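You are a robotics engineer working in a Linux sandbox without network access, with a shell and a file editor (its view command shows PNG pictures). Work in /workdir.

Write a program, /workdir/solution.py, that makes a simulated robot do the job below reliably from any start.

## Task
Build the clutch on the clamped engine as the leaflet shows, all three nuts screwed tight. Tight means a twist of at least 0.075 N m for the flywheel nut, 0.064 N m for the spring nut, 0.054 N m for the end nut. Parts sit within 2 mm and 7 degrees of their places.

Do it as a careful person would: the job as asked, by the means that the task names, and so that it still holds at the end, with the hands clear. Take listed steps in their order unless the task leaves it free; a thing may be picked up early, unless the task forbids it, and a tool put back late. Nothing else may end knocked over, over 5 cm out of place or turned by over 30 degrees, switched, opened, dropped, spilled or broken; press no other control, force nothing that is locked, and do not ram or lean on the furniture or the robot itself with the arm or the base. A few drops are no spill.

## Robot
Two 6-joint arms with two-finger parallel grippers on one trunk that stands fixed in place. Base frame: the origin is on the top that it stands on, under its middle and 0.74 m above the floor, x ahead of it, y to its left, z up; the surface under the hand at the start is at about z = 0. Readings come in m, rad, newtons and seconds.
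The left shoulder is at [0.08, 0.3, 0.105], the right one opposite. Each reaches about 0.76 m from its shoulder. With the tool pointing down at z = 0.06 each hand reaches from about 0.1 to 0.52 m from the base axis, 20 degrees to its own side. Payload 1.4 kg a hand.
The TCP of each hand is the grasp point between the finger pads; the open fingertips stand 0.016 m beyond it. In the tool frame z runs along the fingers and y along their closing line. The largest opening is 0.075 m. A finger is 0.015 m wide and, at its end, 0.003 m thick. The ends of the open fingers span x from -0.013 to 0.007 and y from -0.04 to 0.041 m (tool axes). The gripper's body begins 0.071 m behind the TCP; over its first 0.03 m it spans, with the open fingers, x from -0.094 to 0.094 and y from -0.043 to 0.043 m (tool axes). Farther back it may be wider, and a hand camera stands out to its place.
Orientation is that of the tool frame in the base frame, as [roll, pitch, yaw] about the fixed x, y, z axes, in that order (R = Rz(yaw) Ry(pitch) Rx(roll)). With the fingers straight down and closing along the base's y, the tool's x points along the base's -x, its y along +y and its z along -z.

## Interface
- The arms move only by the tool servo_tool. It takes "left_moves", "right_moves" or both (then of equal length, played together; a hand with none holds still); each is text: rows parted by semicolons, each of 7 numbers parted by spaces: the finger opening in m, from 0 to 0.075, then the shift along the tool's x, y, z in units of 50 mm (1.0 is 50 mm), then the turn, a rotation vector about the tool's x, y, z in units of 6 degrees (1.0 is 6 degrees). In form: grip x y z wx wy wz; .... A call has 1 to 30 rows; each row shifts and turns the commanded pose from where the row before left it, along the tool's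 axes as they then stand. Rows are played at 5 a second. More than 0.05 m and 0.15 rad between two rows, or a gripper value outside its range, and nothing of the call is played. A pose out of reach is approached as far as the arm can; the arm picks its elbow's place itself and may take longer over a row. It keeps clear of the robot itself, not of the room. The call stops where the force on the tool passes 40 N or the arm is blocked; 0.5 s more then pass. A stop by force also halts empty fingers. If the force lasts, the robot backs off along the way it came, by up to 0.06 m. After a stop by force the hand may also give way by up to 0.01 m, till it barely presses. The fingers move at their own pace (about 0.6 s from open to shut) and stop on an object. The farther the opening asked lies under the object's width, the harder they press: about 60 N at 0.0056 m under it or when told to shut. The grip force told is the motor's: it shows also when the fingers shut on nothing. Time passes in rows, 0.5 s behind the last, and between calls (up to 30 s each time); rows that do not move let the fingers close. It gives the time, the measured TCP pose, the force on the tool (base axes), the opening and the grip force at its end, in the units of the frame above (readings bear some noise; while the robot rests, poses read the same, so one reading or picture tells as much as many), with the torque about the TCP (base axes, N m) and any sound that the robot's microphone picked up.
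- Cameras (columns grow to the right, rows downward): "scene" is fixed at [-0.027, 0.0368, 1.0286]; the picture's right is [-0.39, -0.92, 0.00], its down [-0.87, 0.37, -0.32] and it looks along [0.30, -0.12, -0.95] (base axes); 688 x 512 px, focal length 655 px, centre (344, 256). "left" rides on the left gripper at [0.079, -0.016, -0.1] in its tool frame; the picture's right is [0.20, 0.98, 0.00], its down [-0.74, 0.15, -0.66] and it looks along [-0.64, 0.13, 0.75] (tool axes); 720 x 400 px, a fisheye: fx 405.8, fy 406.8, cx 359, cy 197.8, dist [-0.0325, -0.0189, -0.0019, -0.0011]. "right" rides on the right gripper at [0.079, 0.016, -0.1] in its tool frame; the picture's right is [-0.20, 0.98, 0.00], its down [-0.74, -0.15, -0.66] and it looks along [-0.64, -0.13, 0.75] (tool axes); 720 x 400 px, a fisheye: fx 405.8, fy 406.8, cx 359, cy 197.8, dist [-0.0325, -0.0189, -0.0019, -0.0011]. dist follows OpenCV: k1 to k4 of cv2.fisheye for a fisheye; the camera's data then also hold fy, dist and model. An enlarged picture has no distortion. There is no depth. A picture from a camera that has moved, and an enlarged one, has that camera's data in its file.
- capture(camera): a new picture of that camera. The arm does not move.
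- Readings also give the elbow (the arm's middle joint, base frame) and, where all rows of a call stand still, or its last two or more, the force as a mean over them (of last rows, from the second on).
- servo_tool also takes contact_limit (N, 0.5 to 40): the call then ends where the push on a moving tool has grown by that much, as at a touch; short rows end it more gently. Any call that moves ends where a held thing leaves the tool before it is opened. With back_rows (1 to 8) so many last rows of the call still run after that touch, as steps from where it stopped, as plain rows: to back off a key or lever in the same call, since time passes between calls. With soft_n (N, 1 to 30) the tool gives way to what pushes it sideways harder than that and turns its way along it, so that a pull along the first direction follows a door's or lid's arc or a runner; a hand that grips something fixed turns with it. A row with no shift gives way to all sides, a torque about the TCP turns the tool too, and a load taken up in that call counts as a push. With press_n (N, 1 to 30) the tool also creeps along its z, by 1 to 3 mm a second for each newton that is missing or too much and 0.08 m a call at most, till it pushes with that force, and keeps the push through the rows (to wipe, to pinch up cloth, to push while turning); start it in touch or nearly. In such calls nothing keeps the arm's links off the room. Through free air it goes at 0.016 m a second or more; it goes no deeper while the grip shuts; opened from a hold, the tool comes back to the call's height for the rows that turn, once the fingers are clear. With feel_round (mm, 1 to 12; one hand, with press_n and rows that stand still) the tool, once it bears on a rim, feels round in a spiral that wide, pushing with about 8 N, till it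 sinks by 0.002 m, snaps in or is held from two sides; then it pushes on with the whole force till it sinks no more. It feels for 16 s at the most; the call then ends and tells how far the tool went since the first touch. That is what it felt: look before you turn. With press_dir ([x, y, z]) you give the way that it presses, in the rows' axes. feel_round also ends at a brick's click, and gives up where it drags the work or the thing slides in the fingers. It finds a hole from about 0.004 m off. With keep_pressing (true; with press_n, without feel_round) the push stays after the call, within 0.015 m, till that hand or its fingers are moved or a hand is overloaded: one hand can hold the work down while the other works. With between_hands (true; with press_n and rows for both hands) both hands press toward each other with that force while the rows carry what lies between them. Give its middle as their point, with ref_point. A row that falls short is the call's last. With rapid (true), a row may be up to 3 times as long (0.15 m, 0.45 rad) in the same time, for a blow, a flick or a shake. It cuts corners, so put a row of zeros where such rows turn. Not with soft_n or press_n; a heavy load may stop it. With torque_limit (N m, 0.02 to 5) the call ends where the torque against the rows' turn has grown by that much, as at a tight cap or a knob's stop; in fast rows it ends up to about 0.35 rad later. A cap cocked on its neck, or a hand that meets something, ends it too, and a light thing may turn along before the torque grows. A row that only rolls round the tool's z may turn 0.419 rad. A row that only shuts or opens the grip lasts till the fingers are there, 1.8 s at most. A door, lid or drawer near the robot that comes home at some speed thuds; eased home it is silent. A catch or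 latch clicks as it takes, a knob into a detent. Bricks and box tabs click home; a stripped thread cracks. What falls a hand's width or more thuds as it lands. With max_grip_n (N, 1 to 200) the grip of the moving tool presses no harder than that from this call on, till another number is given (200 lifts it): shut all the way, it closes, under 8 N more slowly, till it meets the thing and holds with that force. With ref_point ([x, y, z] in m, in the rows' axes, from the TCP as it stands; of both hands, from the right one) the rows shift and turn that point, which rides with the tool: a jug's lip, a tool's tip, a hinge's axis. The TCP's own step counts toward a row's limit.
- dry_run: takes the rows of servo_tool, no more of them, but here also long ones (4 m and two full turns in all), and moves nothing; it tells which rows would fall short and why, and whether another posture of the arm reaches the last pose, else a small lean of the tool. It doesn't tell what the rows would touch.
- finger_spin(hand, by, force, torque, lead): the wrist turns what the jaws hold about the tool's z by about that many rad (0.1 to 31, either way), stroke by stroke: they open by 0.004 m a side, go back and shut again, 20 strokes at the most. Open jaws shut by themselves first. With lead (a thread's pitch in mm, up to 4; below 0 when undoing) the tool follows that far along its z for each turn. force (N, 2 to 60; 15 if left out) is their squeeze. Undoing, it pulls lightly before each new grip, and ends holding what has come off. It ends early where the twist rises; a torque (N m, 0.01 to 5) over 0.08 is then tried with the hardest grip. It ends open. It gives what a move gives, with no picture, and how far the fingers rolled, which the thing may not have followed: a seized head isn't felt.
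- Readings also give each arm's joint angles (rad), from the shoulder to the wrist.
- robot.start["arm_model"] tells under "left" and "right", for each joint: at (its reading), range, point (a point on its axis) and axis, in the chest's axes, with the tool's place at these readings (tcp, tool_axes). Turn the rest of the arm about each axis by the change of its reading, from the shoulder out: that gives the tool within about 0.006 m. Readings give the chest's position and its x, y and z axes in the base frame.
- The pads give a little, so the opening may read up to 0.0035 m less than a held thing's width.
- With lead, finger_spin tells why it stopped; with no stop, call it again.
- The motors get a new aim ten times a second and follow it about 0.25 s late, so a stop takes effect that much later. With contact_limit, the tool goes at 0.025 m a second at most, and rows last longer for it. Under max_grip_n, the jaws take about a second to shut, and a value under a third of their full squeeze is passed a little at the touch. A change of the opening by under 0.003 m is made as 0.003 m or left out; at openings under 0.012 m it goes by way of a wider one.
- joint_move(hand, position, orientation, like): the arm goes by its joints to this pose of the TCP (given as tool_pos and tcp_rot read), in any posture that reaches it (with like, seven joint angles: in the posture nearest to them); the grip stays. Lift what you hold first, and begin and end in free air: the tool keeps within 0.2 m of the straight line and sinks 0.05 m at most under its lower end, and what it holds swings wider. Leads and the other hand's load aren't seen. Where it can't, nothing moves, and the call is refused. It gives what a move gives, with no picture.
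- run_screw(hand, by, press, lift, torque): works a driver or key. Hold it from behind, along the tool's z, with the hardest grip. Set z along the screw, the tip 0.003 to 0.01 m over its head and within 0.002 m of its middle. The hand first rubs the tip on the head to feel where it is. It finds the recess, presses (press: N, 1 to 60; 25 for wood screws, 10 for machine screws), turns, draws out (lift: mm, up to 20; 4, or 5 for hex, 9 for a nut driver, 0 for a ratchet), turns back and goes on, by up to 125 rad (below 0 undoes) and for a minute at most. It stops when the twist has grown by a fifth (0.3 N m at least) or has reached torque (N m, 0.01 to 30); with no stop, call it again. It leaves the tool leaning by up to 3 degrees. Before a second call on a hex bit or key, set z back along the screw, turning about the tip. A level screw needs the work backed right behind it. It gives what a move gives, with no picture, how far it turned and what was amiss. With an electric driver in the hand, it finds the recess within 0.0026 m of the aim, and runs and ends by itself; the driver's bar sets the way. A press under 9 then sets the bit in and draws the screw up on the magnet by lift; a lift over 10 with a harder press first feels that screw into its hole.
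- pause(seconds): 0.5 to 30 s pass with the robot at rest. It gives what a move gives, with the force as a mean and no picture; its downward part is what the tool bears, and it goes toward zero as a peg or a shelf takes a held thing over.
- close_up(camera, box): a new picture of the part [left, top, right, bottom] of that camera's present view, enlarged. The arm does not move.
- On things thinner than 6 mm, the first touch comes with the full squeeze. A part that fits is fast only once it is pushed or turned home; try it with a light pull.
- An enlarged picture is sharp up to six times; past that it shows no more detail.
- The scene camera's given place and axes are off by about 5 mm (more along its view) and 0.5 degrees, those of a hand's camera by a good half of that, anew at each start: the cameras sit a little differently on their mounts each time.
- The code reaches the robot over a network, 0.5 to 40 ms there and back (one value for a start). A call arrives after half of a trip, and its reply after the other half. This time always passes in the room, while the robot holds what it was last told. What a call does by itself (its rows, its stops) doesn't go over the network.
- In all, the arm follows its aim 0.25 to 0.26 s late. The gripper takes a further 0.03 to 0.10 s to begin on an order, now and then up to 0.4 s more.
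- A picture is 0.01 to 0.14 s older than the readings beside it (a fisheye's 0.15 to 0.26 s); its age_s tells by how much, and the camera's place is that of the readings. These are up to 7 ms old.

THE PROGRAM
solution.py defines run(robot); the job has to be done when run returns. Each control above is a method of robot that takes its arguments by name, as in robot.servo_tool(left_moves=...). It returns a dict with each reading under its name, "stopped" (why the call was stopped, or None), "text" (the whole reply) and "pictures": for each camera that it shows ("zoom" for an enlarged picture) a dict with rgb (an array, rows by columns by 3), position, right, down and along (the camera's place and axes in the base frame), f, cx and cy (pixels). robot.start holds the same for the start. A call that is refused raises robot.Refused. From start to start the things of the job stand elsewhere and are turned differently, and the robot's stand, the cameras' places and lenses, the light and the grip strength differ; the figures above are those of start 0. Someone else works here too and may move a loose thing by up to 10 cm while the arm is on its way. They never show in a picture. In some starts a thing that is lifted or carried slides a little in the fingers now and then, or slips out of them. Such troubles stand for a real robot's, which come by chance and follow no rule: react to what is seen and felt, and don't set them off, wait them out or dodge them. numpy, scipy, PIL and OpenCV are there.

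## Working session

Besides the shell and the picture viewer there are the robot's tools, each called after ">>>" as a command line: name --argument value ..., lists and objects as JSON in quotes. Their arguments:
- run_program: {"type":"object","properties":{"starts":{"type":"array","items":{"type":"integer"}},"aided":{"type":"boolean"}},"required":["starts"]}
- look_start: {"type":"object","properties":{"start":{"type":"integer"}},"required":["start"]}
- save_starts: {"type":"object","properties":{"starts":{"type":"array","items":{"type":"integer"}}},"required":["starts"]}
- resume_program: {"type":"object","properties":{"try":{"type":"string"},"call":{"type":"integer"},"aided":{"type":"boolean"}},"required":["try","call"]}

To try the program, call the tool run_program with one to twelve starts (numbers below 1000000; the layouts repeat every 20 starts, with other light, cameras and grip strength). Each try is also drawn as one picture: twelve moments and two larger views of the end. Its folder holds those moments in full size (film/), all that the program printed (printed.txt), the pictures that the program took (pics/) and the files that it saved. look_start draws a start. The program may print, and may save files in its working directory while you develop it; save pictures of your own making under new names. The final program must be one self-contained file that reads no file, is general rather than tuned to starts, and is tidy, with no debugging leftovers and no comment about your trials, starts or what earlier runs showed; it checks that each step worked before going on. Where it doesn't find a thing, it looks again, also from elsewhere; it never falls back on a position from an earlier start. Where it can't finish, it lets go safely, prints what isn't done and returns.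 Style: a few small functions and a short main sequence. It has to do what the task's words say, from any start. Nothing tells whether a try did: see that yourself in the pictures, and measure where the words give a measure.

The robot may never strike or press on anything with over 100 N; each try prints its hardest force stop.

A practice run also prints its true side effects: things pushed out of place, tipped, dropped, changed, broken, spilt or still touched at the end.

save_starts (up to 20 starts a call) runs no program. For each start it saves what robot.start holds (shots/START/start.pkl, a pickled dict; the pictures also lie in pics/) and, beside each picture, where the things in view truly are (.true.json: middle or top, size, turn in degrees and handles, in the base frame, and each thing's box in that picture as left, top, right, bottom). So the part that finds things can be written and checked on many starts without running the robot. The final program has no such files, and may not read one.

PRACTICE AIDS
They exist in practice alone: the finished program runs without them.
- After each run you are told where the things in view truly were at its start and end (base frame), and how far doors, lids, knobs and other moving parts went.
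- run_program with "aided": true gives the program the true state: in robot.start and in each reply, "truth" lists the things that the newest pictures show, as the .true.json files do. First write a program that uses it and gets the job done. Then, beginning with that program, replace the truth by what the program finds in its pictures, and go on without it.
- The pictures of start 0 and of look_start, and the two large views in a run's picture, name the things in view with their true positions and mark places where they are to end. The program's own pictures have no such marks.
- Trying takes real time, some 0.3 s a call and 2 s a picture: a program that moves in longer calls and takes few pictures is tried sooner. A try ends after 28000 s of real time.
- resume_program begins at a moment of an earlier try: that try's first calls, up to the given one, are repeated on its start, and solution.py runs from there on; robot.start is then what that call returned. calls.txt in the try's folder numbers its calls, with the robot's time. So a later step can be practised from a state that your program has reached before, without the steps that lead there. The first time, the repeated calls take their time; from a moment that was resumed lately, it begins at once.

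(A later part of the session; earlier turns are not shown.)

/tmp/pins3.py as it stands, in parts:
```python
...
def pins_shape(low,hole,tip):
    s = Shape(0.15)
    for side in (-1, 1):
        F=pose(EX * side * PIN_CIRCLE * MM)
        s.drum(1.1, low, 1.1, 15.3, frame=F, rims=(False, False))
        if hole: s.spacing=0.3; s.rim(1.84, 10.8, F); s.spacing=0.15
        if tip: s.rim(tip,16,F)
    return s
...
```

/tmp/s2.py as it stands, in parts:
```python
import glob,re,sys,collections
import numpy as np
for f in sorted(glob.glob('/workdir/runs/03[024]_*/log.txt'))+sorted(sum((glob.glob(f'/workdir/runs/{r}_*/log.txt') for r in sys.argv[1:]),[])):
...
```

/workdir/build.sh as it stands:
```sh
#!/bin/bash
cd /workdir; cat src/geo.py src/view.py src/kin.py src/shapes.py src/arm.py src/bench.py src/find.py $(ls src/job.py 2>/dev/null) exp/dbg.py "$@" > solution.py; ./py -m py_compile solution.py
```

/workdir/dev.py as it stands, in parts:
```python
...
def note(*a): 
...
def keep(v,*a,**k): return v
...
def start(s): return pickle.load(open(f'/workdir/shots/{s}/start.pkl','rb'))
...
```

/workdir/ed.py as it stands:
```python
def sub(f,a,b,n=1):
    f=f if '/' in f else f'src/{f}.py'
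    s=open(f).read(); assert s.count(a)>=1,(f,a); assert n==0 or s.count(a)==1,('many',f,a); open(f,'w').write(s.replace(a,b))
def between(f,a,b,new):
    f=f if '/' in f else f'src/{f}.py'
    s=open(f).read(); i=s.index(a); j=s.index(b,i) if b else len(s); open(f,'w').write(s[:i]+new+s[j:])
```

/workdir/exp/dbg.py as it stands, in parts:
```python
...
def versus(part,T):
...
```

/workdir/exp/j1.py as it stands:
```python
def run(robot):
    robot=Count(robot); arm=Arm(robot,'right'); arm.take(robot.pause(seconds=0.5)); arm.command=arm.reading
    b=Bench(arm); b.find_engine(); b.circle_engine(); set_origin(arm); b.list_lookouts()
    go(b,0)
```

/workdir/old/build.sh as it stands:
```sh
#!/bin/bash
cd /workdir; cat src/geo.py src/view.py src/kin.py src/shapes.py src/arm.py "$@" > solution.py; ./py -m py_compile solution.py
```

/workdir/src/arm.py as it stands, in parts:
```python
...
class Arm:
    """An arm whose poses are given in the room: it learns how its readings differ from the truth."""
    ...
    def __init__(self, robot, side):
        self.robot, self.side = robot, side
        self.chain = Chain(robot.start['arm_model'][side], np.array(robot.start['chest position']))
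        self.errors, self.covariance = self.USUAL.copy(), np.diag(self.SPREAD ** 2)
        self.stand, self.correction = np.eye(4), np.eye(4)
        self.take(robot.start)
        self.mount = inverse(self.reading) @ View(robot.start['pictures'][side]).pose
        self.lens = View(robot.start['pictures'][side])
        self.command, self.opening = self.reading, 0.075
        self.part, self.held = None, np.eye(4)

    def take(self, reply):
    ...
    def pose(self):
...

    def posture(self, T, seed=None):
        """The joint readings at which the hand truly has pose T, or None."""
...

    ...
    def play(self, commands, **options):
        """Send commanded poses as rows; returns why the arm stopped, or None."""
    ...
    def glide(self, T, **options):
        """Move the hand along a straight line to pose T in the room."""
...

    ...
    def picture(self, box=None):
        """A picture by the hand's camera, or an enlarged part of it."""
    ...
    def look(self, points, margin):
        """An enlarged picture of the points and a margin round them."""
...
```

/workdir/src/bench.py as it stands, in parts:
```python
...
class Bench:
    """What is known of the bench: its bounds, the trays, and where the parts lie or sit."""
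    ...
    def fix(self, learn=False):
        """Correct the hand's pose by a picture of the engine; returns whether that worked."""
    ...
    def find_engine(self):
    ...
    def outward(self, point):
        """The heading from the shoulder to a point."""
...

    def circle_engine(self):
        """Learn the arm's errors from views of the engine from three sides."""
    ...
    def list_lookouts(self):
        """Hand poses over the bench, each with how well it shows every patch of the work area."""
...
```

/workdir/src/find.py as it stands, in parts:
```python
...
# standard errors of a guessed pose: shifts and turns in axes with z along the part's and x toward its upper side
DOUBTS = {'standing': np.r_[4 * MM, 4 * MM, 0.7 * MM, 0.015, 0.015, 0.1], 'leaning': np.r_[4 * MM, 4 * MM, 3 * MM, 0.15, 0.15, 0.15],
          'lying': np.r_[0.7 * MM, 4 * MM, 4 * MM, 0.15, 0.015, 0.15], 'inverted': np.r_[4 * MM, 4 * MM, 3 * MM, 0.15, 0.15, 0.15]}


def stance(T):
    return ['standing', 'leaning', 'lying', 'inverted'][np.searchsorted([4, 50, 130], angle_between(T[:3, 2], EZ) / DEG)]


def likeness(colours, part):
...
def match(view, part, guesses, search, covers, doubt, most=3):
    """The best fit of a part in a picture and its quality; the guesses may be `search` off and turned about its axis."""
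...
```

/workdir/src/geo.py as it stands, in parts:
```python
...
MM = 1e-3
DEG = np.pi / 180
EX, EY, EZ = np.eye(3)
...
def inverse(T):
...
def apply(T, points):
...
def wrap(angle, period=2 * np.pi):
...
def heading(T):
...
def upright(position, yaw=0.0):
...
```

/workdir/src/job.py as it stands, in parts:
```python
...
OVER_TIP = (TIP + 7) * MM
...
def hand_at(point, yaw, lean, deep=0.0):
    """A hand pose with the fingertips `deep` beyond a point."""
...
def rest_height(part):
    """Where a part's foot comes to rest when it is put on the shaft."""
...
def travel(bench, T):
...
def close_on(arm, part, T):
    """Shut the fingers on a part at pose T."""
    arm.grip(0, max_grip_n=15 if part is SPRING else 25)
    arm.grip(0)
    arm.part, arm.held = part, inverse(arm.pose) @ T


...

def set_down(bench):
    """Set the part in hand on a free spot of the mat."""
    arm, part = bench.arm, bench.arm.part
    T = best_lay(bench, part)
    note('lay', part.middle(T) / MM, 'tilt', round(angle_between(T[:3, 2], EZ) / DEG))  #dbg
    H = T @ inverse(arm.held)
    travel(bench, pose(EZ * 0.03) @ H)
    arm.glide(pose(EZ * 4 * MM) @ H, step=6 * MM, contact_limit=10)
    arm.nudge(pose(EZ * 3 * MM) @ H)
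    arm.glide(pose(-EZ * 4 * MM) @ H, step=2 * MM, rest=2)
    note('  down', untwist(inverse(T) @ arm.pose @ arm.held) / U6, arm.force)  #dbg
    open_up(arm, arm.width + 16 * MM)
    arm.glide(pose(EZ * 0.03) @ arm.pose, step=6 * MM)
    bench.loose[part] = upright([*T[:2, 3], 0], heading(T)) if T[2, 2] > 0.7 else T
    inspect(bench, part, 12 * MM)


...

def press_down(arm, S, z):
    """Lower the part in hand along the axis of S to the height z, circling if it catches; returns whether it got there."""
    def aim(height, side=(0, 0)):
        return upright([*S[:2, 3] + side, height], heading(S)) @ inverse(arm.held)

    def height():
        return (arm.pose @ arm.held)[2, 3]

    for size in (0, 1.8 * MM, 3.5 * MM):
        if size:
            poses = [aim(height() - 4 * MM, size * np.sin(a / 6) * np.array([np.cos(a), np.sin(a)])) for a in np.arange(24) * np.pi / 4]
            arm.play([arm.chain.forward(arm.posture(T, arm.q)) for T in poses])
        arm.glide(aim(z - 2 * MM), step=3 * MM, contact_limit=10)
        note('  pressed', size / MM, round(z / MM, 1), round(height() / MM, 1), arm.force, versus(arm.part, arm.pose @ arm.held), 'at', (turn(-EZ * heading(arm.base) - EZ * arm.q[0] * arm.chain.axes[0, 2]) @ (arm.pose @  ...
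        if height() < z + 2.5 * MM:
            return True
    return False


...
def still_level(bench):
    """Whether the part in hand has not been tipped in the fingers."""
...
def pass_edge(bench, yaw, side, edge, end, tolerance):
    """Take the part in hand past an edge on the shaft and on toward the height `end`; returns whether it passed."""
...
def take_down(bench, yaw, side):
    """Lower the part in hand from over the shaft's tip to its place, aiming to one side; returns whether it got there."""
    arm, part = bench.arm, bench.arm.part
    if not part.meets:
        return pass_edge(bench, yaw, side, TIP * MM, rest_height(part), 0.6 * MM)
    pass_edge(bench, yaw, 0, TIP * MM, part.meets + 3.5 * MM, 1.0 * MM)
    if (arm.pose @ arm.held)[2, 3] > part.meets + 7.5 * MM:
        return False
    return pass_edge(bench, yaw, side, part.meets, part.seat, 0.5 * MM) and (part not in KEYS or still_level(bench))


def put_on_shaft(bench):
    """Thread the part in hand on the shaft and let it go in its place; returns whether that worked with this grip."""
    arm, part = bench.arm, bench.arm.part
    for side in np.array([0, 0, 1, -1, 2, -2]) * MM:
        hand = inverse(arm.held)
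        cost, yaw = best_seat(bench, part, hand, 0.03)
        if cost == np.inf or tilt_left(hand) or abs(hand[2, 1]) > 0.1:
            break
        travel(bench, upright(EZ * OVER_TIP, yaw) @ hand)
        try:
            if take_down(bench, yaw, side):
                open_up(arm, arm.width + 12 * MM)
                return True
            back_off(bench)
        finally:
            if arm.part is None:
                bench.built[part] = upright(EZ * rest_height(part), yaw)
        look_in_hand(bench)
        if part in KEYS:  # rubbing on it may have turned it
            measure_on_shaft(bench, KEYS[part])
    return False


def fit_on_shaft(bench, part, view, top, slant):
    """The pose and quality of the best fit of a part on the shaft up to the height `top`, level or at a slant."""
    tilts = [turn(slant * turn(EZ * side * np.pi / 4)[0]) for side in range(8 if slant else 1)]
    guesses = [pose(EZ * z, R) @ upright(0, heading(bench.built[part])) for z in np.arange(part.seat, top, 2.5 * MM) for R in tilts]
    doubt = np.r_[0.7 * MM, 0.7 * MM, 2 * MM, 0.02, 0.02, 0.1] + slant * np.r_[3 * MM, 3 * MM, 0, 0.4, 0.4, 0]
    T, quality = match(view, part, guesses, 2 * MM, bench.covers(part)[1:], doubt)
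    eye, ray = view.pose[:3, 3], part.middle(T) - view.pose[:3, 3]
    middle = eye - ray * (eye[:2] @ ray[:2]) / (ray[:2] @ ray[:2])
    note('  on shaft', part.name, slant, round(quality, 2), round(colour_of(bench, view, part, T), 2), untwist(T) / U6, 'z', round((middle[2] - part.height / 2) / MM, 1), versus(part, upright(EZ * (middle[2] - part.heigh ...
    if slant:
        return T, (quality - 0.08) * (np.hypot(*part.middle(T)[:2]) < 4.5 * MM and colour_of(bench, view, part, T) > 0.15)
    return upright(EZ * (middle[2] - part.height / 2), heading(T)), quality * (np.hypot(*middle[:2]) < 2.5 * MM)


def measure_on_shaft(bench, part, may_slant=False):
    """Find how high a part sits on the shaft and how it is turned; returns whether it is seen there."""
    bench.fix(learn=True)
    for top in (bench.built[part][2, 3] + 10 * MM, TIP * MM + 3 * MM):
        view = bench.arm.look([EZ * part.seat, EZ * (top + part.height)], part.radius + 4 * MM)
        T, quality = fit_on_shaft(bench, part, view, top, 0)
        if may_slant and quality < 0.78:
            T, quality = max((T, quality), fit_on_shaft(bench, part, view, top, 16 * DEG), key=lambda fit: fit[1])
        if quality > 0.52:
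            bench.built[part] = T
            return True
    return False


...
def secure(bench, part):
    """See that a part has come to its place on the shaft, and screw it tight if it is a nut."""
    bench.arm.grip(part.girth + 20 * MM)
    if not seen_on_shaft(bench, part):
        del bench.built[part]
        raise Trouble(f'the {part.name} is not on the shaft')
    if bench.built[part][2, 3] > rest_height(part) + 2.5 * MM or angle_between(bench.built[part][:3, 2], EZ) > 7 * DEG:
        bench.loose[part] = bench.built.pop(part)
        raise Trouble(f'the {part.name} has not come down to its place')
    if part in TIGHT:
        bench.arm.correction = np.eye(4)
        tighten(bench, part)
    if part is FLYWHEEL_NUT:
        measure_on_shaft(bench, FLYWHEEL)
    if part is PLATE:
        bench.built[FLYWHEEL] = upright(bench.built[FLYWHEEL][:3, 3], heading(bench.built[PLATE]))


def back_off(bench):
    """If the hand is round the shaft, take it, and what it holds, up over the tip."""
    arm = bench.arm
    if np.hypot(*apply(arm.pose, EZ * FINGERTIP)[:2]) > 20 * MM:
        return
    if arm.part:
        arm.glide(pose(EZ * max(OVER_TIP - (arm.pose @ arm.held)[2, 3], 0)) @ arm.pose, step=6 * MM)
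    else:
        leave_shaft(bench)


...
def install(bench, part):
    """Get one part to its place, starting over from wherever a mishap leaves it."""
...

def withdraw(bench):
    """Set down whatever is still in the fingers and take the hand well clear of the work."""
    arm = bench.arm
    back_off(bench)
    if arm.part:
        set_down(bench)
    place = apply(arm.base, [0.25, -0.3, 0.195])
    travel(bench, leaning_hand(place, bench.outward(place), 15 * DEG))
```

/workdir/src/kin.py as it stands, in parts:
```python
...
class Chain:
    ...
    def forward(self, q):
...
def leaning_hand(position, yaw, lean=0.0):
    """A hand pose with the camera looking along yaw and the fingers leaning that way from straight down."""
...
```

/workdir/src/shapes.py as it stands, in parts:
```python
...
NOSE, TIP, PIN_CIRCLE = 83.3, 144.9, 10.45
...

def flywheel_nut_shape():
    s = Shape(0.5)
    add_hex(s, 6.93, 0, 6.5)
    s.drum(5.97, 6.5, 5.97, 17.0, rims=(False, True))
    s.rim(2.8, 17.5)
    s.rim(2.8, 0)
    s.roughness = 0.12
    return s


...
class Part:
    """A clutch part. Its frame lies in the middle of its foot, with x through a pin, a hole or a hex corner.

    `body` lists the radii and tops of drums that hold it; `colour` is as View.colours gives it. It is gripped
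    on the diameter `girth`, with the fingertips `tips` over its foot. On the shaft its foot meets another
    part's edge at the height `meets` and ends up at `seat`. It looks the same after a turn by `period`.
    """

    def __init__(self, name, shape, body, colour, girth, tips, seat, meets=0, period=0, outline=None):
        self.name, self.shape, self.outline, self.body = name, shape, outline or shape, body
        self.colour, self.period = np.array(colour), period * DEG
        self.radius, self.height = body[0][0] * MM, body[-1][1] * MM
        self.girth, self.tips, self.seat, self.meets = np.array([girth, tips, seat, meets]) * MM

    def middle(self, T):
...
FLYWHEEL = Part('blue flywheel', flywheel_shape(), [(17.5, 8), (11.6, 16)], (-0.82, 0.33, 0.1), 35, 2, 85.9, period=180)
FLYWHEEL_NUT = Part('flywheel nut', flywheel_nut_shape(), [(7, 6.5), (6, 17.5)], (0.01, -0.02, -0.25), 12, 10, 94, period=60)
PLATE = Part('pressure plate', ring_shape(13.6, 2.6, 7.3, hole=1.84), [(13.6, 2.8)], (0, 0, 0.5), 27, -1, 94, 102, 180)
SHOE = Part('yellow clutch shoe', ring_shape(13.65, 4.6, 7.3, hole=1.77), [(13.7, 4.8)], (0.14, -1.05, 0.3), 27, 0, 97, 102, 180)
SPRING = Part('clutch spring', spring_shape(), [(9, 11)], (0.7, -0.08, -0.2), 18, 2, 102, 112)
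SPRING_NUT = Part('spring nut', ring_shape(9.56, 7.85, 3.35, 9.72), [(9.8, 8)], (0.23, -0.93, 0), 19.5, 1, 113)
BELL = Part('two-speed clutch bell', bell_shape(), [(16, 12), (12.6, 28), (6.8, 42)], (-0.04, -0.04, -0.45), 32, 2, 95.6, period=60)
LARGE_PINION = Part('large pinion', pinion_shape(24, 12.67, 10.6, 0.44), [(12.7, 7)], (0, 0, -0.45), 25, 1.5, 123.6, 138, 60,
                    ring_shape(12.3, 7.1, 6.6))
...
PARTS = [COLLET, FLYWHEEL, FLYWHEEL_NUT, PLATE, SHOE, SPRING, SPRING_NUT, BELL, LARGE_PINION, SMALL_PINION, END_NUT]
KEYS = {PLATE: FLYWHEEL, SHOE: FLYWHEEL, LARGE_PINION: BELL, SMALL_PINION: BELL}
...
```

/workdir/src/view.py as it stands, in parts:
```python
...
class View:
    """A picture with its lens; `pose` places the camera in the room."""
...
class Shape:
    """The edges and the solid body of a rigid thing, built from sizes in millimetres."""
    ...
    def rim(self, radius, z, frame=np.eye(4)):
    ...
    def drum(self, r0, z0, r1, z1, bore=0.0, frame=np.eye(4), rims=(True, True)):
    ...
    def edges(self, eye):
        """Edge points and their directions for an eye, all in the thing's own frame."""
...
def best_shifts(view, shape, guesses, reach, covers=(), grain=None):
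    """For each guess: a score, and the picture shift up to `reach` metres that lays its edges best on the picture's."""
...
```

```bash
cd /workdir; cat > /tmp/e.py <<'EOF'
import sys; sys.path.insert(0,'/workdir')
from ed import *
sub('shapes','''def flywheel_nut_shape():''','''def pins_shape(plated):
    """The flywheel's two pins, bare or standing out of the plate's holes."""
    s = Shape()
    for frame in (pose(EX * side * PIN_CIRCLE * MM) for side in (-1, 1)):
        s.spacing = 0.15
        s.drum(1.1, 11.2 if plated else 8.5, 1.1, 15.3, frame=frame, rims=(False, False))
        s.rim(0.6, 16, frame)
        s.spacing = 0.3
        if plated:
            s.rim(1.84, 10.8, frame)
    return s


def flywheel_nut_shape():''')
sub('shapes','''its foot meets another
    part's edge at the height `meets` and ends up at `seat`.''','''its foot meets other
    parts' edges at the heights `meets` and ends up at `seat`.''')
sub('shapes','seat, meets=0, period=0','seat, meets=(), period=0')
sub('shapes','''        self.girth, self.tips, self.seat, self.meets = np.array([girth, tips, seat, meets]) * MM''','''        self.girth, self.tips, self.seat, *self.meets = np.array([girth, tips, seat, *meets]) * MM''')
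sub('shapes','94, 102, 180)','94, (112, 102), 180)')
sub('shapes','97, 102, 180)','97, (112, 102), 180)')
sub('shapes','102, 112)','102, (112,))')
sub('shapes','.6, 138, 60','.6, (138,), 60',0)
sub('job','max_grip_n=15 if part is SPRING else 25','max_grip_n=15 if part is SPRING else 50 if part in KEYS else 25')
between('job','def press_down','        arm.glide(aim(z - 2','''def press_down(arm, S, z):
    """Lower the part in hand along the axis of S to the height z, wiggling it if it catches; returns whether it got there."""
    def aim(height, side=(0, 0), yaw=0.0):
        return upright([*S[:2, 3] + side, height], heading(S) + yaw) @ inverse(arm.held)

    def height():
        return (arm.pose @ arm.held)[2, 3]

    for size in (0, 1.8 * MM, 3.5 * MM):
        if size:
            poses = [aim(height() - 5 * MM, size * np.sin(a / 6) * np.array([np.cos(a), np.sin(a)]), 45 * size * np.sin(0.67 * a))
                     for a in np.arange(24) * np.pi / 4]
            arm.play([arm.chain.forward(arm.posture(T, arm.q)) for T in poses])
''')
between('job','    if not part.meets:','def put_on_shaft','''    edges = [TIP * MM, *part.meets]
    for edge, following in zip(edges, part.meets):
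        pass_edge(bench, yaw, 0, edge, following + 3.5 * MM, 0.9 * MM)
        if (arm.pose @ arm.held)[2, 3] > following + 7.5 * MM:
            return False
    return pass_edge(bench, yaw, side, edges[-1], rest_height(part), 0.55 * MM) and (part not in KEYS or still_level(bench))


''')
sub('job','''        if part in KEYS:  # rubbing on it may have turned it
            measure_on_shaft(bench, KEYS[part])
    return False
''','''        if part in KEYS and not measure_key(bench, KEYS[part]):
            break
    return False


def measure_key(bench, key):
    """Find how the flywheel or the bell is turned, as whatever rubs on them turns them; returns whether that is seen."""
    top = PLATE if key is FLYWHEEL and PLATE in bench.built else key
    bench.fix()
    view = bench.arm.look([EZ * key.seat, EZ * (key.seat + key.height)], key.radius + 4 * MM)
    covers = [cover for cover in bench.covers(key)[1:] if cover[0] is not top.outline]
    T, quality = match(view, top, [upright(EZ * top.seat, heading(bench.built[key]))], 2 * MM, covers, DOUBTS['threaded'])
    yaw, seen = heading(T), quality > 0.55 and np.linalg.norm(T[:3, 3] - EZ * top.seat) < 4 * MM
    score = 0  #dbg
    if seen and key is FLYWHEEL:
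        foot, yaws = T @ upright(EZ * (key.seat - top.seat), -yaw), np.arange(0, 180, 2) * DEG
        fits = best_shifts(view, pins_shape(top is PLATE), [foot @ upright(0, a) for a in yaws], 0.3 * MM, covers, 0.15 * MM)
        scores = sum(np.roll([score for score, _ in fits], k) for k in (-1, 0, 1)) / 3
        yaw, seen = yaws[scores.argmax()], scores.max() > 0.3
        score = scores.max()  #dbg
    note('  key', key.name, seen, round(quality, 2), round(score, 2), T[:3, 3] / MM, 'change', round(wrap(yaw - heading(bench.built[key]), key.period) / DEG), versus(key, upright(EZ * key.seat, yaw))); keep(view, 'key', name=key.name, fit=T @ upright(EZ * (key.seat - top.seat), yaw - heading(T)), quality=quality)  #dbg
    if seen:
        bench.built[key] = upright(EZ * key.seat, yaw)
    return seen
''')
sub('job','''    doubt = np.r_[0.7 * MM, 0.7 * MM, 2 * MM, 0.02, 0.02, 0.1] + slant''','''    doubt = DOUBTS['threaded'] + slant''')
sub('job','''    return upright(EZ * (middle[2] - part.height / 2), heading(T)), quality * (np.hypot(*middle[:2]) < 2.5 * MM)''','''    foot = middle[2] - part.height / 2
    return upright(EZ * foot, heading(T)), quality * (np.hypot(*middle[:2]) < 2.5 * MM and foot > part.seat - 5 * MM)''')
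sub('job','''    for top in (bench.built[part][2, 3] + 10 * MM,''','''    for top in (max(bench.built[part][2, 3], part.seat) + 10 * MM,''')
between('job','''    if part is FLYWHEEL_NUT:
        measure_on''','def back_off','''    if part in (FLYWHEEL_NUT, PLATE):
        measure_key(bench, FLYWHEEL)


''')
sub('job','''        set_down(bench)
    if part not in bench.built:''','''        set_down(bench)
        if part in KEYS:
            travel(bench, hand_at(EZ * OVER_TIP, bench.outward(np.zeros(3)), 0.3))
            measure_key(bench, KEYS[part])
    if part not in bench.built:''')
between('find','DOUBTS = {','def stance(','''DOUBTS = {'standing': np.r_[4 * MM, 4 * MM, 0.7 * MM, 0.015, 0.015, 0.1],
          'leaning': np.r_[4 * MM, 4 * MM, 3 * MM, 0.15, 0.15, 0.15],
          'lying': np.r_[0.7 * MM, 4 * MM, 4 * MM, 0.15, 0.015, 0.15],
          'inverted': np.r_[4 * MM, 4 * MM, 3 * MM, 0.15, 0.15, 0.15],
          'threaded': np.r_[0.7 * MM, 0.7 * MM, 2 * MM, 0.02, 0.02, 0.1]}


''')
EOF
./py /tmp/e.py && ./build.sh exp/j1.py && grep -h "on shaft" runs/036_*/log.txt | sed -e 's/^[^]]*]//' | awk '{print}' | grep -o "on shaft [a-z -]* 0 .* z [0-9.]*" | sed -e 's/on shaft //' -e 's/ 0 \([0-9.]*\) .* z / \1 /' | awk '{n=$1$2; z=$NF; q=$(NF-1); if(q>0.52){ if(!(n in lo)||z<lo[n])lo[n]=z; if(z>hi[n])hi[n]=z}} END{for(k in lo)print k,lo[k],hi[k]}'
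```

```text
largepinion 123.4 124.8
two-speedclutch 95.7 96.3
endnut 138.0 144.4
yellowclutch 97.1 98.0
clutchspring 101.4 102.2
springnut 113.8 118.6
blueflywheel 74.5 87.1
smallpinion 130.2 131.4
brasscollet 84.0 84.5
pressureplate 93.8 94.6
flywheelnut 94.6 100.0
```

```bash
cd /workdir; cat > /tmp/e.py <<'EOF'
import sys; sys.path.insert(0,'/workdir')
from ed import *
between('job','def withdraw',None,'''def withdraw(bench):
    """Set down whatever is still in the fingers and take the hand well clear of the work."""
    arm = bench.arm
    place = apply(arm.base, [0.25, -0.3, 0.195])
    for _ in range(4):
        try:
            back_off(bench)
            if arm.part:
                set_down(bench)
            travel(bench, leaning_hand(place, bench.outward(place), 15 * DEG))
            return
        except (Trouble, arm.robot.Refused) as trouble:
            print(f'Trying again: {trouble}.')
    print('Not done: taking the hand away.')


''')
sub('arm','''        self.take(robot.start)
        self.mount = inverse(self.reading) @ View(robot.start['pictures'][side]).pose
        self.lens = View(robot.start['pictures'][side])
''','''        self.take(robot.start)
        self.lens = View(robot.start['pictures'][side])
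        self.mount = inverse(self.reading) @ self.lens.pose
''')
EOF
./py /tmp/e.py
cat > src/main.py <<'EOF'
def run(robot):
    arm = Arm(robot, 'right')
    arm.take(robot.pause(seconds=0.5))
    arm.command = arm.reading
    bench, to_do = Bench(arm), list(PARTS)
    try:
        bench.find_engine()
        bench.circle_engine()
        bench.list_lookouts()
        while to_do:
            install(bench, to_do[0])
            to_do.pop(0)
        print('The clutch is built and its three nuts are tight.')
    except (Trouble, robot.Refused) as trouble:
        print(f'Stopped: {trouble}. Not done: {", ".join(part.name for part in to_do)}.')
    withdraw(bench)
EOF
cat > src/head.py <<'EOF'
"""Build the clutch on the clamped engine with the right arm and its camera.

The engine is the measuring standard: pictures of it correct the arm's readings. Each part is found by its
edges and colour, picked up (stood up first if it lies), lined up over the shaft, lowered to its place and
checked there in a picture. The nuts are turned by the fingers until the twist is well over what is asked.
"""
EOF
cat > final.sh <<'EOF'
#!/bin/bash
cd /workdir; cat src/head.py src/geo.py src/view.py src/kin.py src/shapes.py src/arm.py src/bench.py src/find.py src/job.py src/main.py | grep -v '#dbg' > ${1:-solution.py}; ./py -m py_compile ${1:-solution.py}
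EOF
chmod +x final.sh; ./final.sh /tmp/final.py; wc /tmp/final.py; ./build.sh exp/j1.py
```

```text
 1917 12467 93527 /tmp/final.py
```

>>> run_program --starts '[17,61,0,23,46,75,90]' --aided true

```text
start 17: the program ran to its end; ended at 1501 s after 766 calls; force stops 0; side effects: none; picture: runs/037_start17/film.png
truly, at the start (base frame, m): brass collet middle [0.212, 0.035, 0.021], turned -50.0 degrees; blue flywheel middle [0.393, -0.203, 0.008], turned -125.0 degrees; pressure plate middle [0.226, -0.015, 0.019], turned 25.0 degrees; yellow clutch shoe middle [0.157, -0.31, 0.02], turned 55.0 degrees; clutch spring middle [0.397, 0.032, 0.005], turned -121.0 degrees; two-speed clutch bell middle [0.305, 0.148, 0.021], turned 40.0 degrees; large pinion middle [0.251, -0.276, 0.021], turned 155.0 degrees; small pinion middle [0.322, 0.01, 0.021], turned 175.0 degrees; flywheel nut middle [0.274, -0.345, 0.016], turned 27.0 degrees; spring nut middle [0.204, -0.293, 0.021], turned -70.0 degrees; end nut middle [0.26, 0.048, 0.022], turned -75.0 degrees; thick spring collar middle [0.377, 0.288, 0.016], turned -90.0 degrees; long coil spring middle [0.377, 0.238, 0.034], turned -20.0 degrees; spring cup middle [0.377, 0.338, 0.015], turned -90.0 degrees; short coil spring middle [0.329, 0.238, 0.032], turned 120.0 degrees; thin spring collar middle [0.329, 0.288, 0.013], turned -90.0 degrees
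truly, at the end (base frame, m): blue flywheel middle [0.285, -0.13, 0.094], turned -98.0 degrees; clutch spring middle [0.285, -0.13, 0.107], turned -129.0 degrees; two-speed clutch bell middle [0.285, -0.13, 0.117], turned 22.0 degrees; large pinion middle [0.286, -0.13, 0.127], turned -158.0 degrees; small pinion middle [0.286, -0.13, 0.134], turned 142.0 degrees; end nut middle [0.285, -0.13, 0.144], turned -101.0 degrees; thick spring collar middle [0.377, 0.288, 0.016], turned -90.0 degrees; long coil spring middle [0.377, 0.238, 0.034], turned -20.0 degrees; spring cup middle [0.377, 0.338, 0.015], turned -90.0 degrees; short coil spring middle [0.329, 0.238, 0.032], turned 120.0 degrees; thin spring collar middle [0.329, 0.288, 0.013], turned -90.0 degrees; spring cup middle [0.329, 0.338, 0.015], turned -90.0 degrees; spring board middle [0.305, 0.288, 0.011], turned -90.0 degrees; short coil spring middle [0.281, 0.238, 0.032], turned 50.0 degrees; thin spring collar middle [0.281, 0.288, 0.013], turned -90.0 degrees; spring cup middle [0.281, 0.338, 0.015], turned -90.0 degrees

start 61: the program ran to its end; ended at 1769 s after 906 calls; force stops 0; side effects: none; picture: runs/037_start61/film.png
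truly, at the start (base frame, m): brass collet middle [0.224, 0.1, 0.021], turned -72.0 degrees; blue flywheel middle [0.421, -0.187, 0.008], turned 177.0 degrees; pressure plate middle [0.217, 0.048, 0.019], turned 3.0 degrees; yellow clutch shoe middle [0.224, -0.244, 0.02], turned 4.0 degrees; clutch spring middle [0.245, -0.079, 0.005], turned -83.0 degrees; two-speed clutch bell middle [0.192, -0.09, 0.021], turned -62.0 degrees; large pinion middle [0.31, -0.295, 0.021], turned 104.0 degrees; small pinion middle [0.316, 0.036, 0.021], turned 153.0 degrees; flywheel nut middle [0.292, -0.389, 0.007], turned -163.0 degrees; spring nut middle [0.267, -0.269, 0.021], turned -121.0 degrees; end nut middle [0.273, 0.094, 0.022], turned -97.0 degrees; thin spring collar middle [0.379, 0.288, 0.013], turned -90.0 degrees; thick spring collar middle [0.427, 0.288, 0.016], turned -90.0 degrees; short coil spring middle [0.379, 0.238, 0.032], turned 120.0 degrees; long coil spring middle [0.427, 0.238, 0.034], turned -20.0 degrees; spring cup middle [0.379, 0.338, 0.015], turned -90.0 degrees
truly, at the end (base frame, m): blue flywheel middle [0.335, -0.13, 0.094], turned -104.0 degrees; two-speed clutch bell middle [0.335, -0.13, 0.117], turned -88.0 degrees; large pinion middle [0.335, -0.13, 0.127], turned 152.0 degrees; small pinion middle [0.335, -0.13, 0.134], turned 152.0 degrees; end nut middle [0.335, -0.13, 0.144], turned 149.0 degrees; thin spring collar middle [0.379, 0.288, 0.013], turned -90.0 degrees; thick spring collar middle [0.427, 0.288, 0.016], turned -90.0 degrees; short coil spring middle [0.379, 0.238, 0.032], turned 120.0 degrees; long coil spring middle [0.427, 0.238, 0.034], turned -20.0 degrees; spring cup middle [0.379, 0.338, 0.015], turned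 -90.0 degrees; spring cup middle [0.427, 0.338, 0.015], turned -90.0 degrees; spring board middle [0.355, 0.288, 0.011], turned -90.0 degrees; thin spring collar middle [0.331, 0.288, 0.013], turned -90.0 degrees; short coil spring middle [0.331, 0.238, 0.032], turned 50.0 degrees; spring cup middle [0.331, 0.338, 0.015], turned -90.0 degrees; thick spring collar middle [0.283, 0.288, 0.016], turned -90.0 degrees
Trying again: the end nut is not on the shaft.

start 0: the program ran to its end; ended at 1831 s after 900 calls; force stops 0; side effects: none; picture: runs/037_start0/film.png
truly, at the start (base frame, m): brass collet middle [0.295, 0.071, 0.021], turned -65.0 degrees; blue flywheel middle [0.413, -0.06, 0.008], turned -106.0 degrees; pressure plate middle [0.295, 0.019, 0.019], turned 10.0 degrees; yellow clutch shoe middle [0.186, -0.234, 0.02], turned 26.0 degrees; clutch spring middle [0.256, 0.089, 0.005], turned -136.0 degrees; two-speed clutch bell middle [0.191, 0.039, 0.021], turned 110.0 degrees; large pinion middle [0.285, -0.249, 0.021], turned 126.0 degrees; small pinion middle [0.395, 0.019, 0.021], turned 160.0 degrees; flywheel nut middle [0.349, -0.423, 0.007], turned 171.0 degrees; spring nut middle [0.235, -0.241, 0.021], turned -99.0 degrees; end nut middle [0.345, 0.071, 0.022], turned -90.0 degrees; short coil spring middle [0.379, 0.238, 0.032], turned 120.0 degrees; thin spring collar middle [0.379, 0.288, 0.013], turned -90.0 degrees; thick spring collar middle [0.427, 0.288, 0.016], turned -90.0 degrees; long coil spring middle [0.427, 0.238, 0.034], turned -20.0 degrees; spring cup middle [0.379, 0.338, 0.015], turned -90.0 degrees
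truly, at the end (base frame, m): brass collet middle [0.335, -0.13, 0.088], turned -91.0 degrees; blue flywheel middle [0.335, -0.13, 0.094], turned -136.0 degrees; clutch spring middle [0.335, -0.13, 0.107], turned -85.0 degrees; two-speed clutch bell middle [0.335, -0.13, 0.117], turned 78.0 degrees; large pinion middle [0.335, -0.13, 0.127], turned 138.0 degrees; small pinion middle [0.335, -0.13, 0.134], turned 138.0 degrees; end nut middle [0.335, -0.13, 0.144], turned -102.0 degrees; short coil spring middle [0.379, 0.238, 0.032], turned 120.0 degrees; thin spring collar middle [0.379, 0.288, 0.013], turned -90.0 degrees; thick spring collar middle [0.427, 0.288, 0.016], turned -90.0 degrees; long coil spring middle [0.427, 0.238, 0.034], turned -20.0 degrees; spring cup middle [0.379, 0.338, 0.015], turned -90.0 degrees; spring cup middle [0.427, 0.338, 0.015], turned -90.0 degrees; spring board middle [0.355, 0.288, 0.011], turned -90.0 degrees; short coil spring middle [0.331, 0.238, 0.032], turned 50.0 degrees; thin spring collar middle [0.331, 0.288, 0.013], turned -90.0 degrees
Trying again: the blue flywheel is not where it was.
Trying again: the fingers do not get round the clutch spring.

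start 23: the program ran to its end; ended at 1538 s after 781 calls; force stops 0; side effects: none; picture: runs/037_start23/film.png
truly, at the start (base frame, m): brass collet middle [0.219, -0.006, 0.021], turned -72.0 degrees; blue flywheel middle [0.291, -0.23, 0.016], turned -84.0 degrees; pressure plate middle [0.213, -0.058, 0.019], turned 3.0 degrees; yellow clutch shoe middle [0.278, -0.314, 0.02], turned 2.0 degrees; clutch spring middle [0.238, 0.113, 0.005], turned 24.0 degrees; two-speed clutch bell middle [0.154, 0.07, 0.021], turned -16.0 degrees; large pinion middle [0.362, -0.369, 0.021], turned 102.0 degrees; small pinion middle [0.312, -0.07, 0.021], turned 153.0 degrees; flywheel nut middle [0.144, -0.132, 0.007], turned 149.0 degrees; spring nut middle [0.32, -0.342, 0.021], turned -123.0 degrees; end nut middle [0.269, -0.013, 0.022], turned -97.0 degrees; spring cup middle [0.377, 0.288, 0.015], turned -90.0 degrees; thick spring collar middle [0.377, 0.238, 0.016], turned -90.0 degrees; spring cup middle [0.329, 0.288, 0.015], turned -90.0 degrees; thin spring collar middle [0.329, 0.238, 0.013], turned -90.0 degrees; long coil spring middle [0.377, 0.188, 0.034], turned -20.0 degrees
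truly, at the end (base frame, m): blue flywheel middle [0.285, -0.18, 0.094], turned -139.0 degrees; clutch spring middle [0.285, -0.18, 0.107], turned -23.0 degrees; two-speed clutch bell middle [0.285, -0.18, 0.117], turned -63.0 degrees; large pinion middle [0.285, -0.18, 0.127], turned 117.0 degrees; small pinion middle [0.286, -0.18, 0.134], turned 117.0 degrees; end nut middle [0.285, -0.18, 0.144], turned -130.0 degrees; spring cup middle [0.377, 0.288, 0.015], turned -90.0 degrees; thick spring collar middle [0.377, 0.238, 0.016], turned -90.0 degrees; spring cup middle [0.329, 0.288, 0.015], turned -90.0 degrees; thin spring collar middle [0.329, 0.238, 0.013], turned -90.0 degrees; long coil spring middle [0.377, 0.188, 0.034], turned -20.0 degrees; short coil spring middle [0.329, 0.188, 0.032], turned 120.0 degrees; spring cup middle [0.281, 0.288, 0.015], turned -90.0 degrees; spring board middle [0.305, 0.238, 0.011], turned -90.0 degrees; thin spring collar middle [0.281, 0.238, 0.013], turned -90.0 degrees; short coil spring middle [0.281, 0.188, 0.032], turned 50.0 degrees

start 46: the program ran to its end; ended at 1542 s after 791 calls; force stops 0; side effects: none; picture: runs/037_start46/film.png
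truly, at the start (base frame, m): brass collet middle [0.28, 0.001, 0.021], turned -39.0 degrees; pressure plate middle [0.303, -0.046, 0.019], turned 36.0 degrees; yellow clutch shoe middle [0.187, -0.357, 0.02], turned 36.0 degrees; clutch spring middle [0.359, -0.349, 0.005], turned 43.0 degrees; two-speed clutch bell middle [0.095, -0.031, 0.021], turned -110.0 degrees; large pinion middle [0.287, -0.356, 0.021], turned 136.0 degrees; small pinion middle [0.393, -0.003, 0.021], turned -174.0 degrees; flywheel nut middle [0.367, -0.453, 0.007], turned -128.0 degrees; spring nut middle [0.237, -0.356, 0.021], turned -89.0 degrees; end nut middle [0.325, 0.022, 0.022], turned -64.0 degrees; spring cup middle [0.377, 0.288, 0.015], turned -90.0 degrees; thick spring collar middle [0.377, 0.238, 0.016], turned -90.0 degrees; spring cup middle [0.329, 0.288, 0.015], turned -90.0 degrees; thin spring collar middle [0.329, 0.238, 0.013], turned -90.0 degrees; long coil spring middle [0.377, 0.188, 0.034], turned -20.0 degrees; short coil spring middle [0.329, 0.188, 0.032], turned 120.0 degrees
truly, at the end (base frame, m): blue flywheel middle [0.285, -0.18, 0.094], turned 27.0 degrees; two-speed clutch bell middle [0.285, -0.18, 0.117], turned 118.0 degrees; large pinion middle [0.285, -0.18, 0.127], turned 177.0 degrees; small pinion middle [0.285, -0.18, 0.134], turned 177.0 degrees; end nut middle [0.285, -0.18, 0.144], turned -77.0 degrees; spring cup middle [0.377, 0.288, 0.015], turned -90.0 degrees; thick spring collar middle [0.377, 0.238, 0.016], turned -90.0 degrees; spring cup middle [0.329, 0.288, 0.015], turned -90.0 degrees; thin spring collar middle [0.329, 0.238, 0.013], turned -90.0 degrees; long coil spring middle [0.377, 0.188, 0.034], turned -20.0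 degrees; short coil spring middle [0.329, 0.188, 0.032], turned 120.0 degrees; spring cup middle [0.281, 0.288, 0.015], turned -90.0 degrees; spring board middle [0.305, 0.238, 0.011], turned -90.0 degrees; thin spring collar middle [0.281, 0.238, 0.013], turned -90.0 degrees; short coil spring middle [0.281, 0.188, 0.032], turned 50.0 degrees; spring cup middle [0.233, 0.288, 0.015], turned -90.0 degrees

start 75: the program ran to its end; ended at 1658 s after 860 calls; force stops 0; side effects: none; picture: runs/037_start75/film.png
truly, at the start (base frame, m): brass collet middle [0.251, 0.048, 0.021], turned -56.0 degrees; blue flywheel middle [0.229, -0.279, 0.008], turned -142.0 degrees; pressure plate middle [0.259, -0.003, 0.019], turned 19.0 degrees; yellow clutch shoe middle [0.323, -0.238, 0.02], turned 41.0 degrees; clutch spring middle [0.434, 0.056, 0.005], turned 147.0 degrees; two-speed clutch bell middle [0.373, 0.16, 0.021], turned -103.0 degrees; large pinion middle [0.422, -0.227, 0.021], turned 141.0 degrees; small pinion middle [0.357, 0.012, 0.021], turned 169.0 degrees; flywheel nut middle [0.342, -0.094, 0.015], turned -157.0 degrees; spring nut middle [0.373, -0.233, 0.021], turned -84.0 degrees; end nut middle [0.3, 0.056, 0.022], turned -81.0 degrees; thick spring collar middle [0.427, 0.288, 0.016], turned -90.0 degrees; short coil spring middle [0.379, 0.238, 0.032], turned 120.0 degrees; thin spring collar middle [0.379, 0.288, 0.013], turned -90.0 degrees; long coil spring middle [0.427, 0.238, 0.034], turned -20.0 degrees; spring cup middle [0.379, 0.338, 0.015], turned -90.0 degrees
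truly, at the end (base frame, m): brass collet middle [0.335, -0.13, 0.088], turned -84.0 degrees; blue flywheel middle [0.335, -0.13, 0.094], turned -86.0 degrees; clutch spring middle [0.335, -0.13, 0.107], turned 134.0 degrees; two-speed clutch bell middle [0.335, -0.13, 0.117], turned -133.0 degrees; large pinion middle [0.335, -0.129, 0.127], turned 167.0 degrees; small pinion middle [0.335, -0.129, 0.134], turned 166.0 degrees; end nut middle [0.335, -0.13, 0.144], turned -109.0 degrees; thick spring collar middle [0.427, 0.288, 0.016], turned -90.0 degrees; thin spring collar middle [0.379, 0.288, 0.013], turned -90.0 degrees; short coil spring middle [0.379, 0.238, 0.032], turned 120.0 degrees; long coil spring middle [0.427, 0.238, 0.034], turned -20.0 degrees; spring cup middle [0.379, 0.338, 0.015], turned -90.0 degrees; spring cup middle [0.427, 0.338, 0.015], turned -90.0 degrees; spring board middle [0.355, 0.288, 0.011], turned -90.0 degrees; thin spring collar middle [0.331, 0.288, 0.013], turned -90.0 degrees; short coil spring middle [0.331, 0.238, 0.032], turned 50.0 degrees

start 90: the program ran to its end; ended at 1641 s after 884 calls; force stops 0; side effects: none; picture: runs/037_start90/film.png
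truly, at the start (base frame, m): brass collet middle [0.219, 0.137, 0.021], turned -61.0 degrees; blue flywheel middle [0.347, -0.349, 0.008], turned 121.0 degrees; pressure plate middle [0.222, 0.085, 0.019], turned 14.0 degrees; yellow clutch shoe middle [0.275, -0.193, 0.02], turned 46.0 degrees; clutch spring middle [0.433, -0.043, 0.005], turned 20.0 degrees; two-speed clutch bell middle [0.154, -0.095, 0.021], turned 73.0 degrees; large pinion middle [0.374, -0.174, 0.021], turned 146.0 degrees; small pinion middle [0.322, 0.092, 0.021], turned 164.0 degrees; flywheel nut middle [0.186, -0.23, 0.007], turned -168.0 degrees; spring nut middle [0.324, -0.184, 0.021], turned -79.0 degrees; end nut middle [0.269, 0.14, 0.022], turned -86.0 degrees; long coil spring middle [0.377, 0.288, 0.034], turned -20.0 degrees; short coil spring middle [0.329, 0.288, 0.032], turned 120.0 degrees; thick spring collar middle [0.377, 0.338, 0.016], turned -90.0 degrees; thin spring collar middle [0.329, 0.338, 0.013], turned -90.0 degrees; spring cup middle [0.377, 0.388, 0.015], turned -90.0 degrees
truly, at the end (base frame, m): blue flywheel middle [0.286, -0.08, 0.094], turned 174.0 degrees; clutch spring middle [0.285, -0.08, 0.108], turned 19.0 degrees; two-speed clutch bell middle [0.285, -0.08, 0.117], turned 44.0 degrees; large pinion middle [0.285, -0.08, 0.127], turned 164.0 degrees; small pinion middle [0.285, -0.08, 0.134], turned 164.0 degrees; end nut middle [0.285, -0.08, 0.144], turned -101.0 degrees; long coil spring middle [0.377, 0.288, 0.034], turned -20.0 degrees; short coil spring middle [0.329, 0.288, 0.032], turned 120.0 degrees; thick spring collar middle [0.377, 0.338, 0.016], turned -90.0 degrees; thin spring collar middle [0.329, 0.338, 0.013], turned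 -90.0 degrees; spring cup middle [0.377, 0.388, 0.015], turned -90.0 degrees; short coil spring middle [0.281, 0.288, 0.032], turned 50.0 degrees; spring board middle [0.305, 0.338, 0.011], turned -90.0 degrees; spring cup middle [0.329, 0.388, 0.015], turned -90.0 degrees; thin spring collar middle [0.281, 0.338, 0.013], turned -90.0 degrees; spring cup middle [0.281, 0.388, 0.015], turned -90.0 degrees
```

```bash
cd /workdir; ./py /tmp/s2.py 037 | grep ^037; grep -h "  key" runs/037_*/log.txt | cut -c1-150; grep -n TROUBLE runs/037_*/log.txt
```

```text
037_start0 plate (5:0.9)-W |  shoe (1:0.4)+ | large (3:0.4)+ | small (3:0.1)+
037_start17 plate (1:0.2)+ |  shoe (1:0.5)+ | large (3:0.2)+ | small (1:0.5)+
037_start23 plate (1:0.4)+ |  shoe (1:0.5)+ | large (2:0.3)+ | small (1:0.3)+
037_start46 plate (1:0.5)+ |  shoe (2:0.2)+ | large (2:0.4)+ | small (2:0.3)+
037_start61 plate (1:0.5)+ |  shoe (3:0.4)-W | large (1:0.4)+ | small (1:0.4)+
037_start75 plate (5:0.4)+ |  shoe (1:0.5)+ | large (2:0.5)+ | small (2:0.5)+
037_start90 plate (2:0.3)-W |  shoe (1:0.3)-ww(2:0.2)-ww(3:0.6)-wW | large (1:0.5)+ | small (2:0.3)+
[358 804]   key blue flywheel True 0.67 0.56 [-0.4  -0.52 85.93] change -1 <err 1.0 1.0 -0.1 yaw 0 z86 t0>
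[425 889]   key blue flywheel True 0.84 0.43 [-0.28 -0.48 94.39] change -2 <err 0.0 0.0 -0.1 yaw 0 z86 t0>
[272 568]   key blue flywheel True 0.66 0.6 [ 0.32  0.65 86.31] change -1 <err 0.0 -1.0 -0.1 yaw 0 z86 t0>
[323 630]   key blue flywheel True 0.88 0.51 [-0.12  0.05 94.48] change 0 <err 0.0 0.0 -0.1 yaw 0 z86 t0>
[281 616]   key blue flywheel True 0.64 0.56 [ 0.65 -0.06 86.98] change -1 <err -1.0 0.0 -0.1 yaw -1 z86 t0>
[327 673]   key blue flywheel True 0.81 0.46 [ 0.4   0.07 94.23] change 0 <err -1.0 0.0 -0.1 yaw -1 z86 t0>
[295 609]   key blue flywheel True 0.67 0.54 [-0.58 -0.37 86.41] change 0 <err 0.0 0.0 -0.1 yaw 1 z86 t0>
[335 655]   key blue flywheel True 0.82 0.4 [ 0.41  0.13 94.39] change 0 <err 0.0 0.0 -0.1 yaw 1 z86 t0>
[313 667]   key blue flywheel True 0.7 0.64 [ 0.55  0.4  86.04] change -4 <err 0.0 0.0 -0.1 yaw -2 z86 t0>
[362 728]   key blue flywheel True 0.82 0.45 [-0.53 -0.01 94.56] change 2 <err 0.0 0.0 -0.1 yaw 1 z86 t0>
[302 647]   key blue flywheel True 0.68 0.61 [-0.01  0.35 86.08] change 1 <err 0.0 0.0 -0.1 yaw 1 z86 t0>
[363 718]   key blue flywheel True 0.79 0.5 [ 0.35  0.21 94.46] change 2 <err 0.0 0.0 -0.1 yaw 3 z86 t0>
[279 586]   key blue flywheel True 0.7 0.57 [-0.48  0.2  86.63] change -1 <err 0.0 0.0 -0.1 yaw -1 z86 t0>
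[334 653]   key blue flywheel True 0.82 0.51 [ 0.11  0.41 94.37] change 0 <err 0.0 0.0 -0.1 yaw 2 z86 t0>
[389 726]   key blue flywheel True 0.78 0.53 [ 0.09  0.54 94.17] change -2 <err 0.0 -1.0 -0.1 yaw 0 z86 t0>
[423 768]   key blue flywheel True 0.77 0.53 [-0.01  0.2  94.28] change -2 <err 0.0 -1.0 -0.1 yaw 0 z86 t0>
runs/037_start0/log.txt:92:[110 193] TROUBLE the blue flywheel is not where it was <z0 y-106 t0>
runs/037_start0/log.txt:278:[491 977] TROUBLE the fingers do not get round the clutch spring <z0 y-136 t0>
runs/037_start61/log.txt:328:[734 1371] TROUBLE the end nut is not on the shaft <z0 y-153 t0>
```

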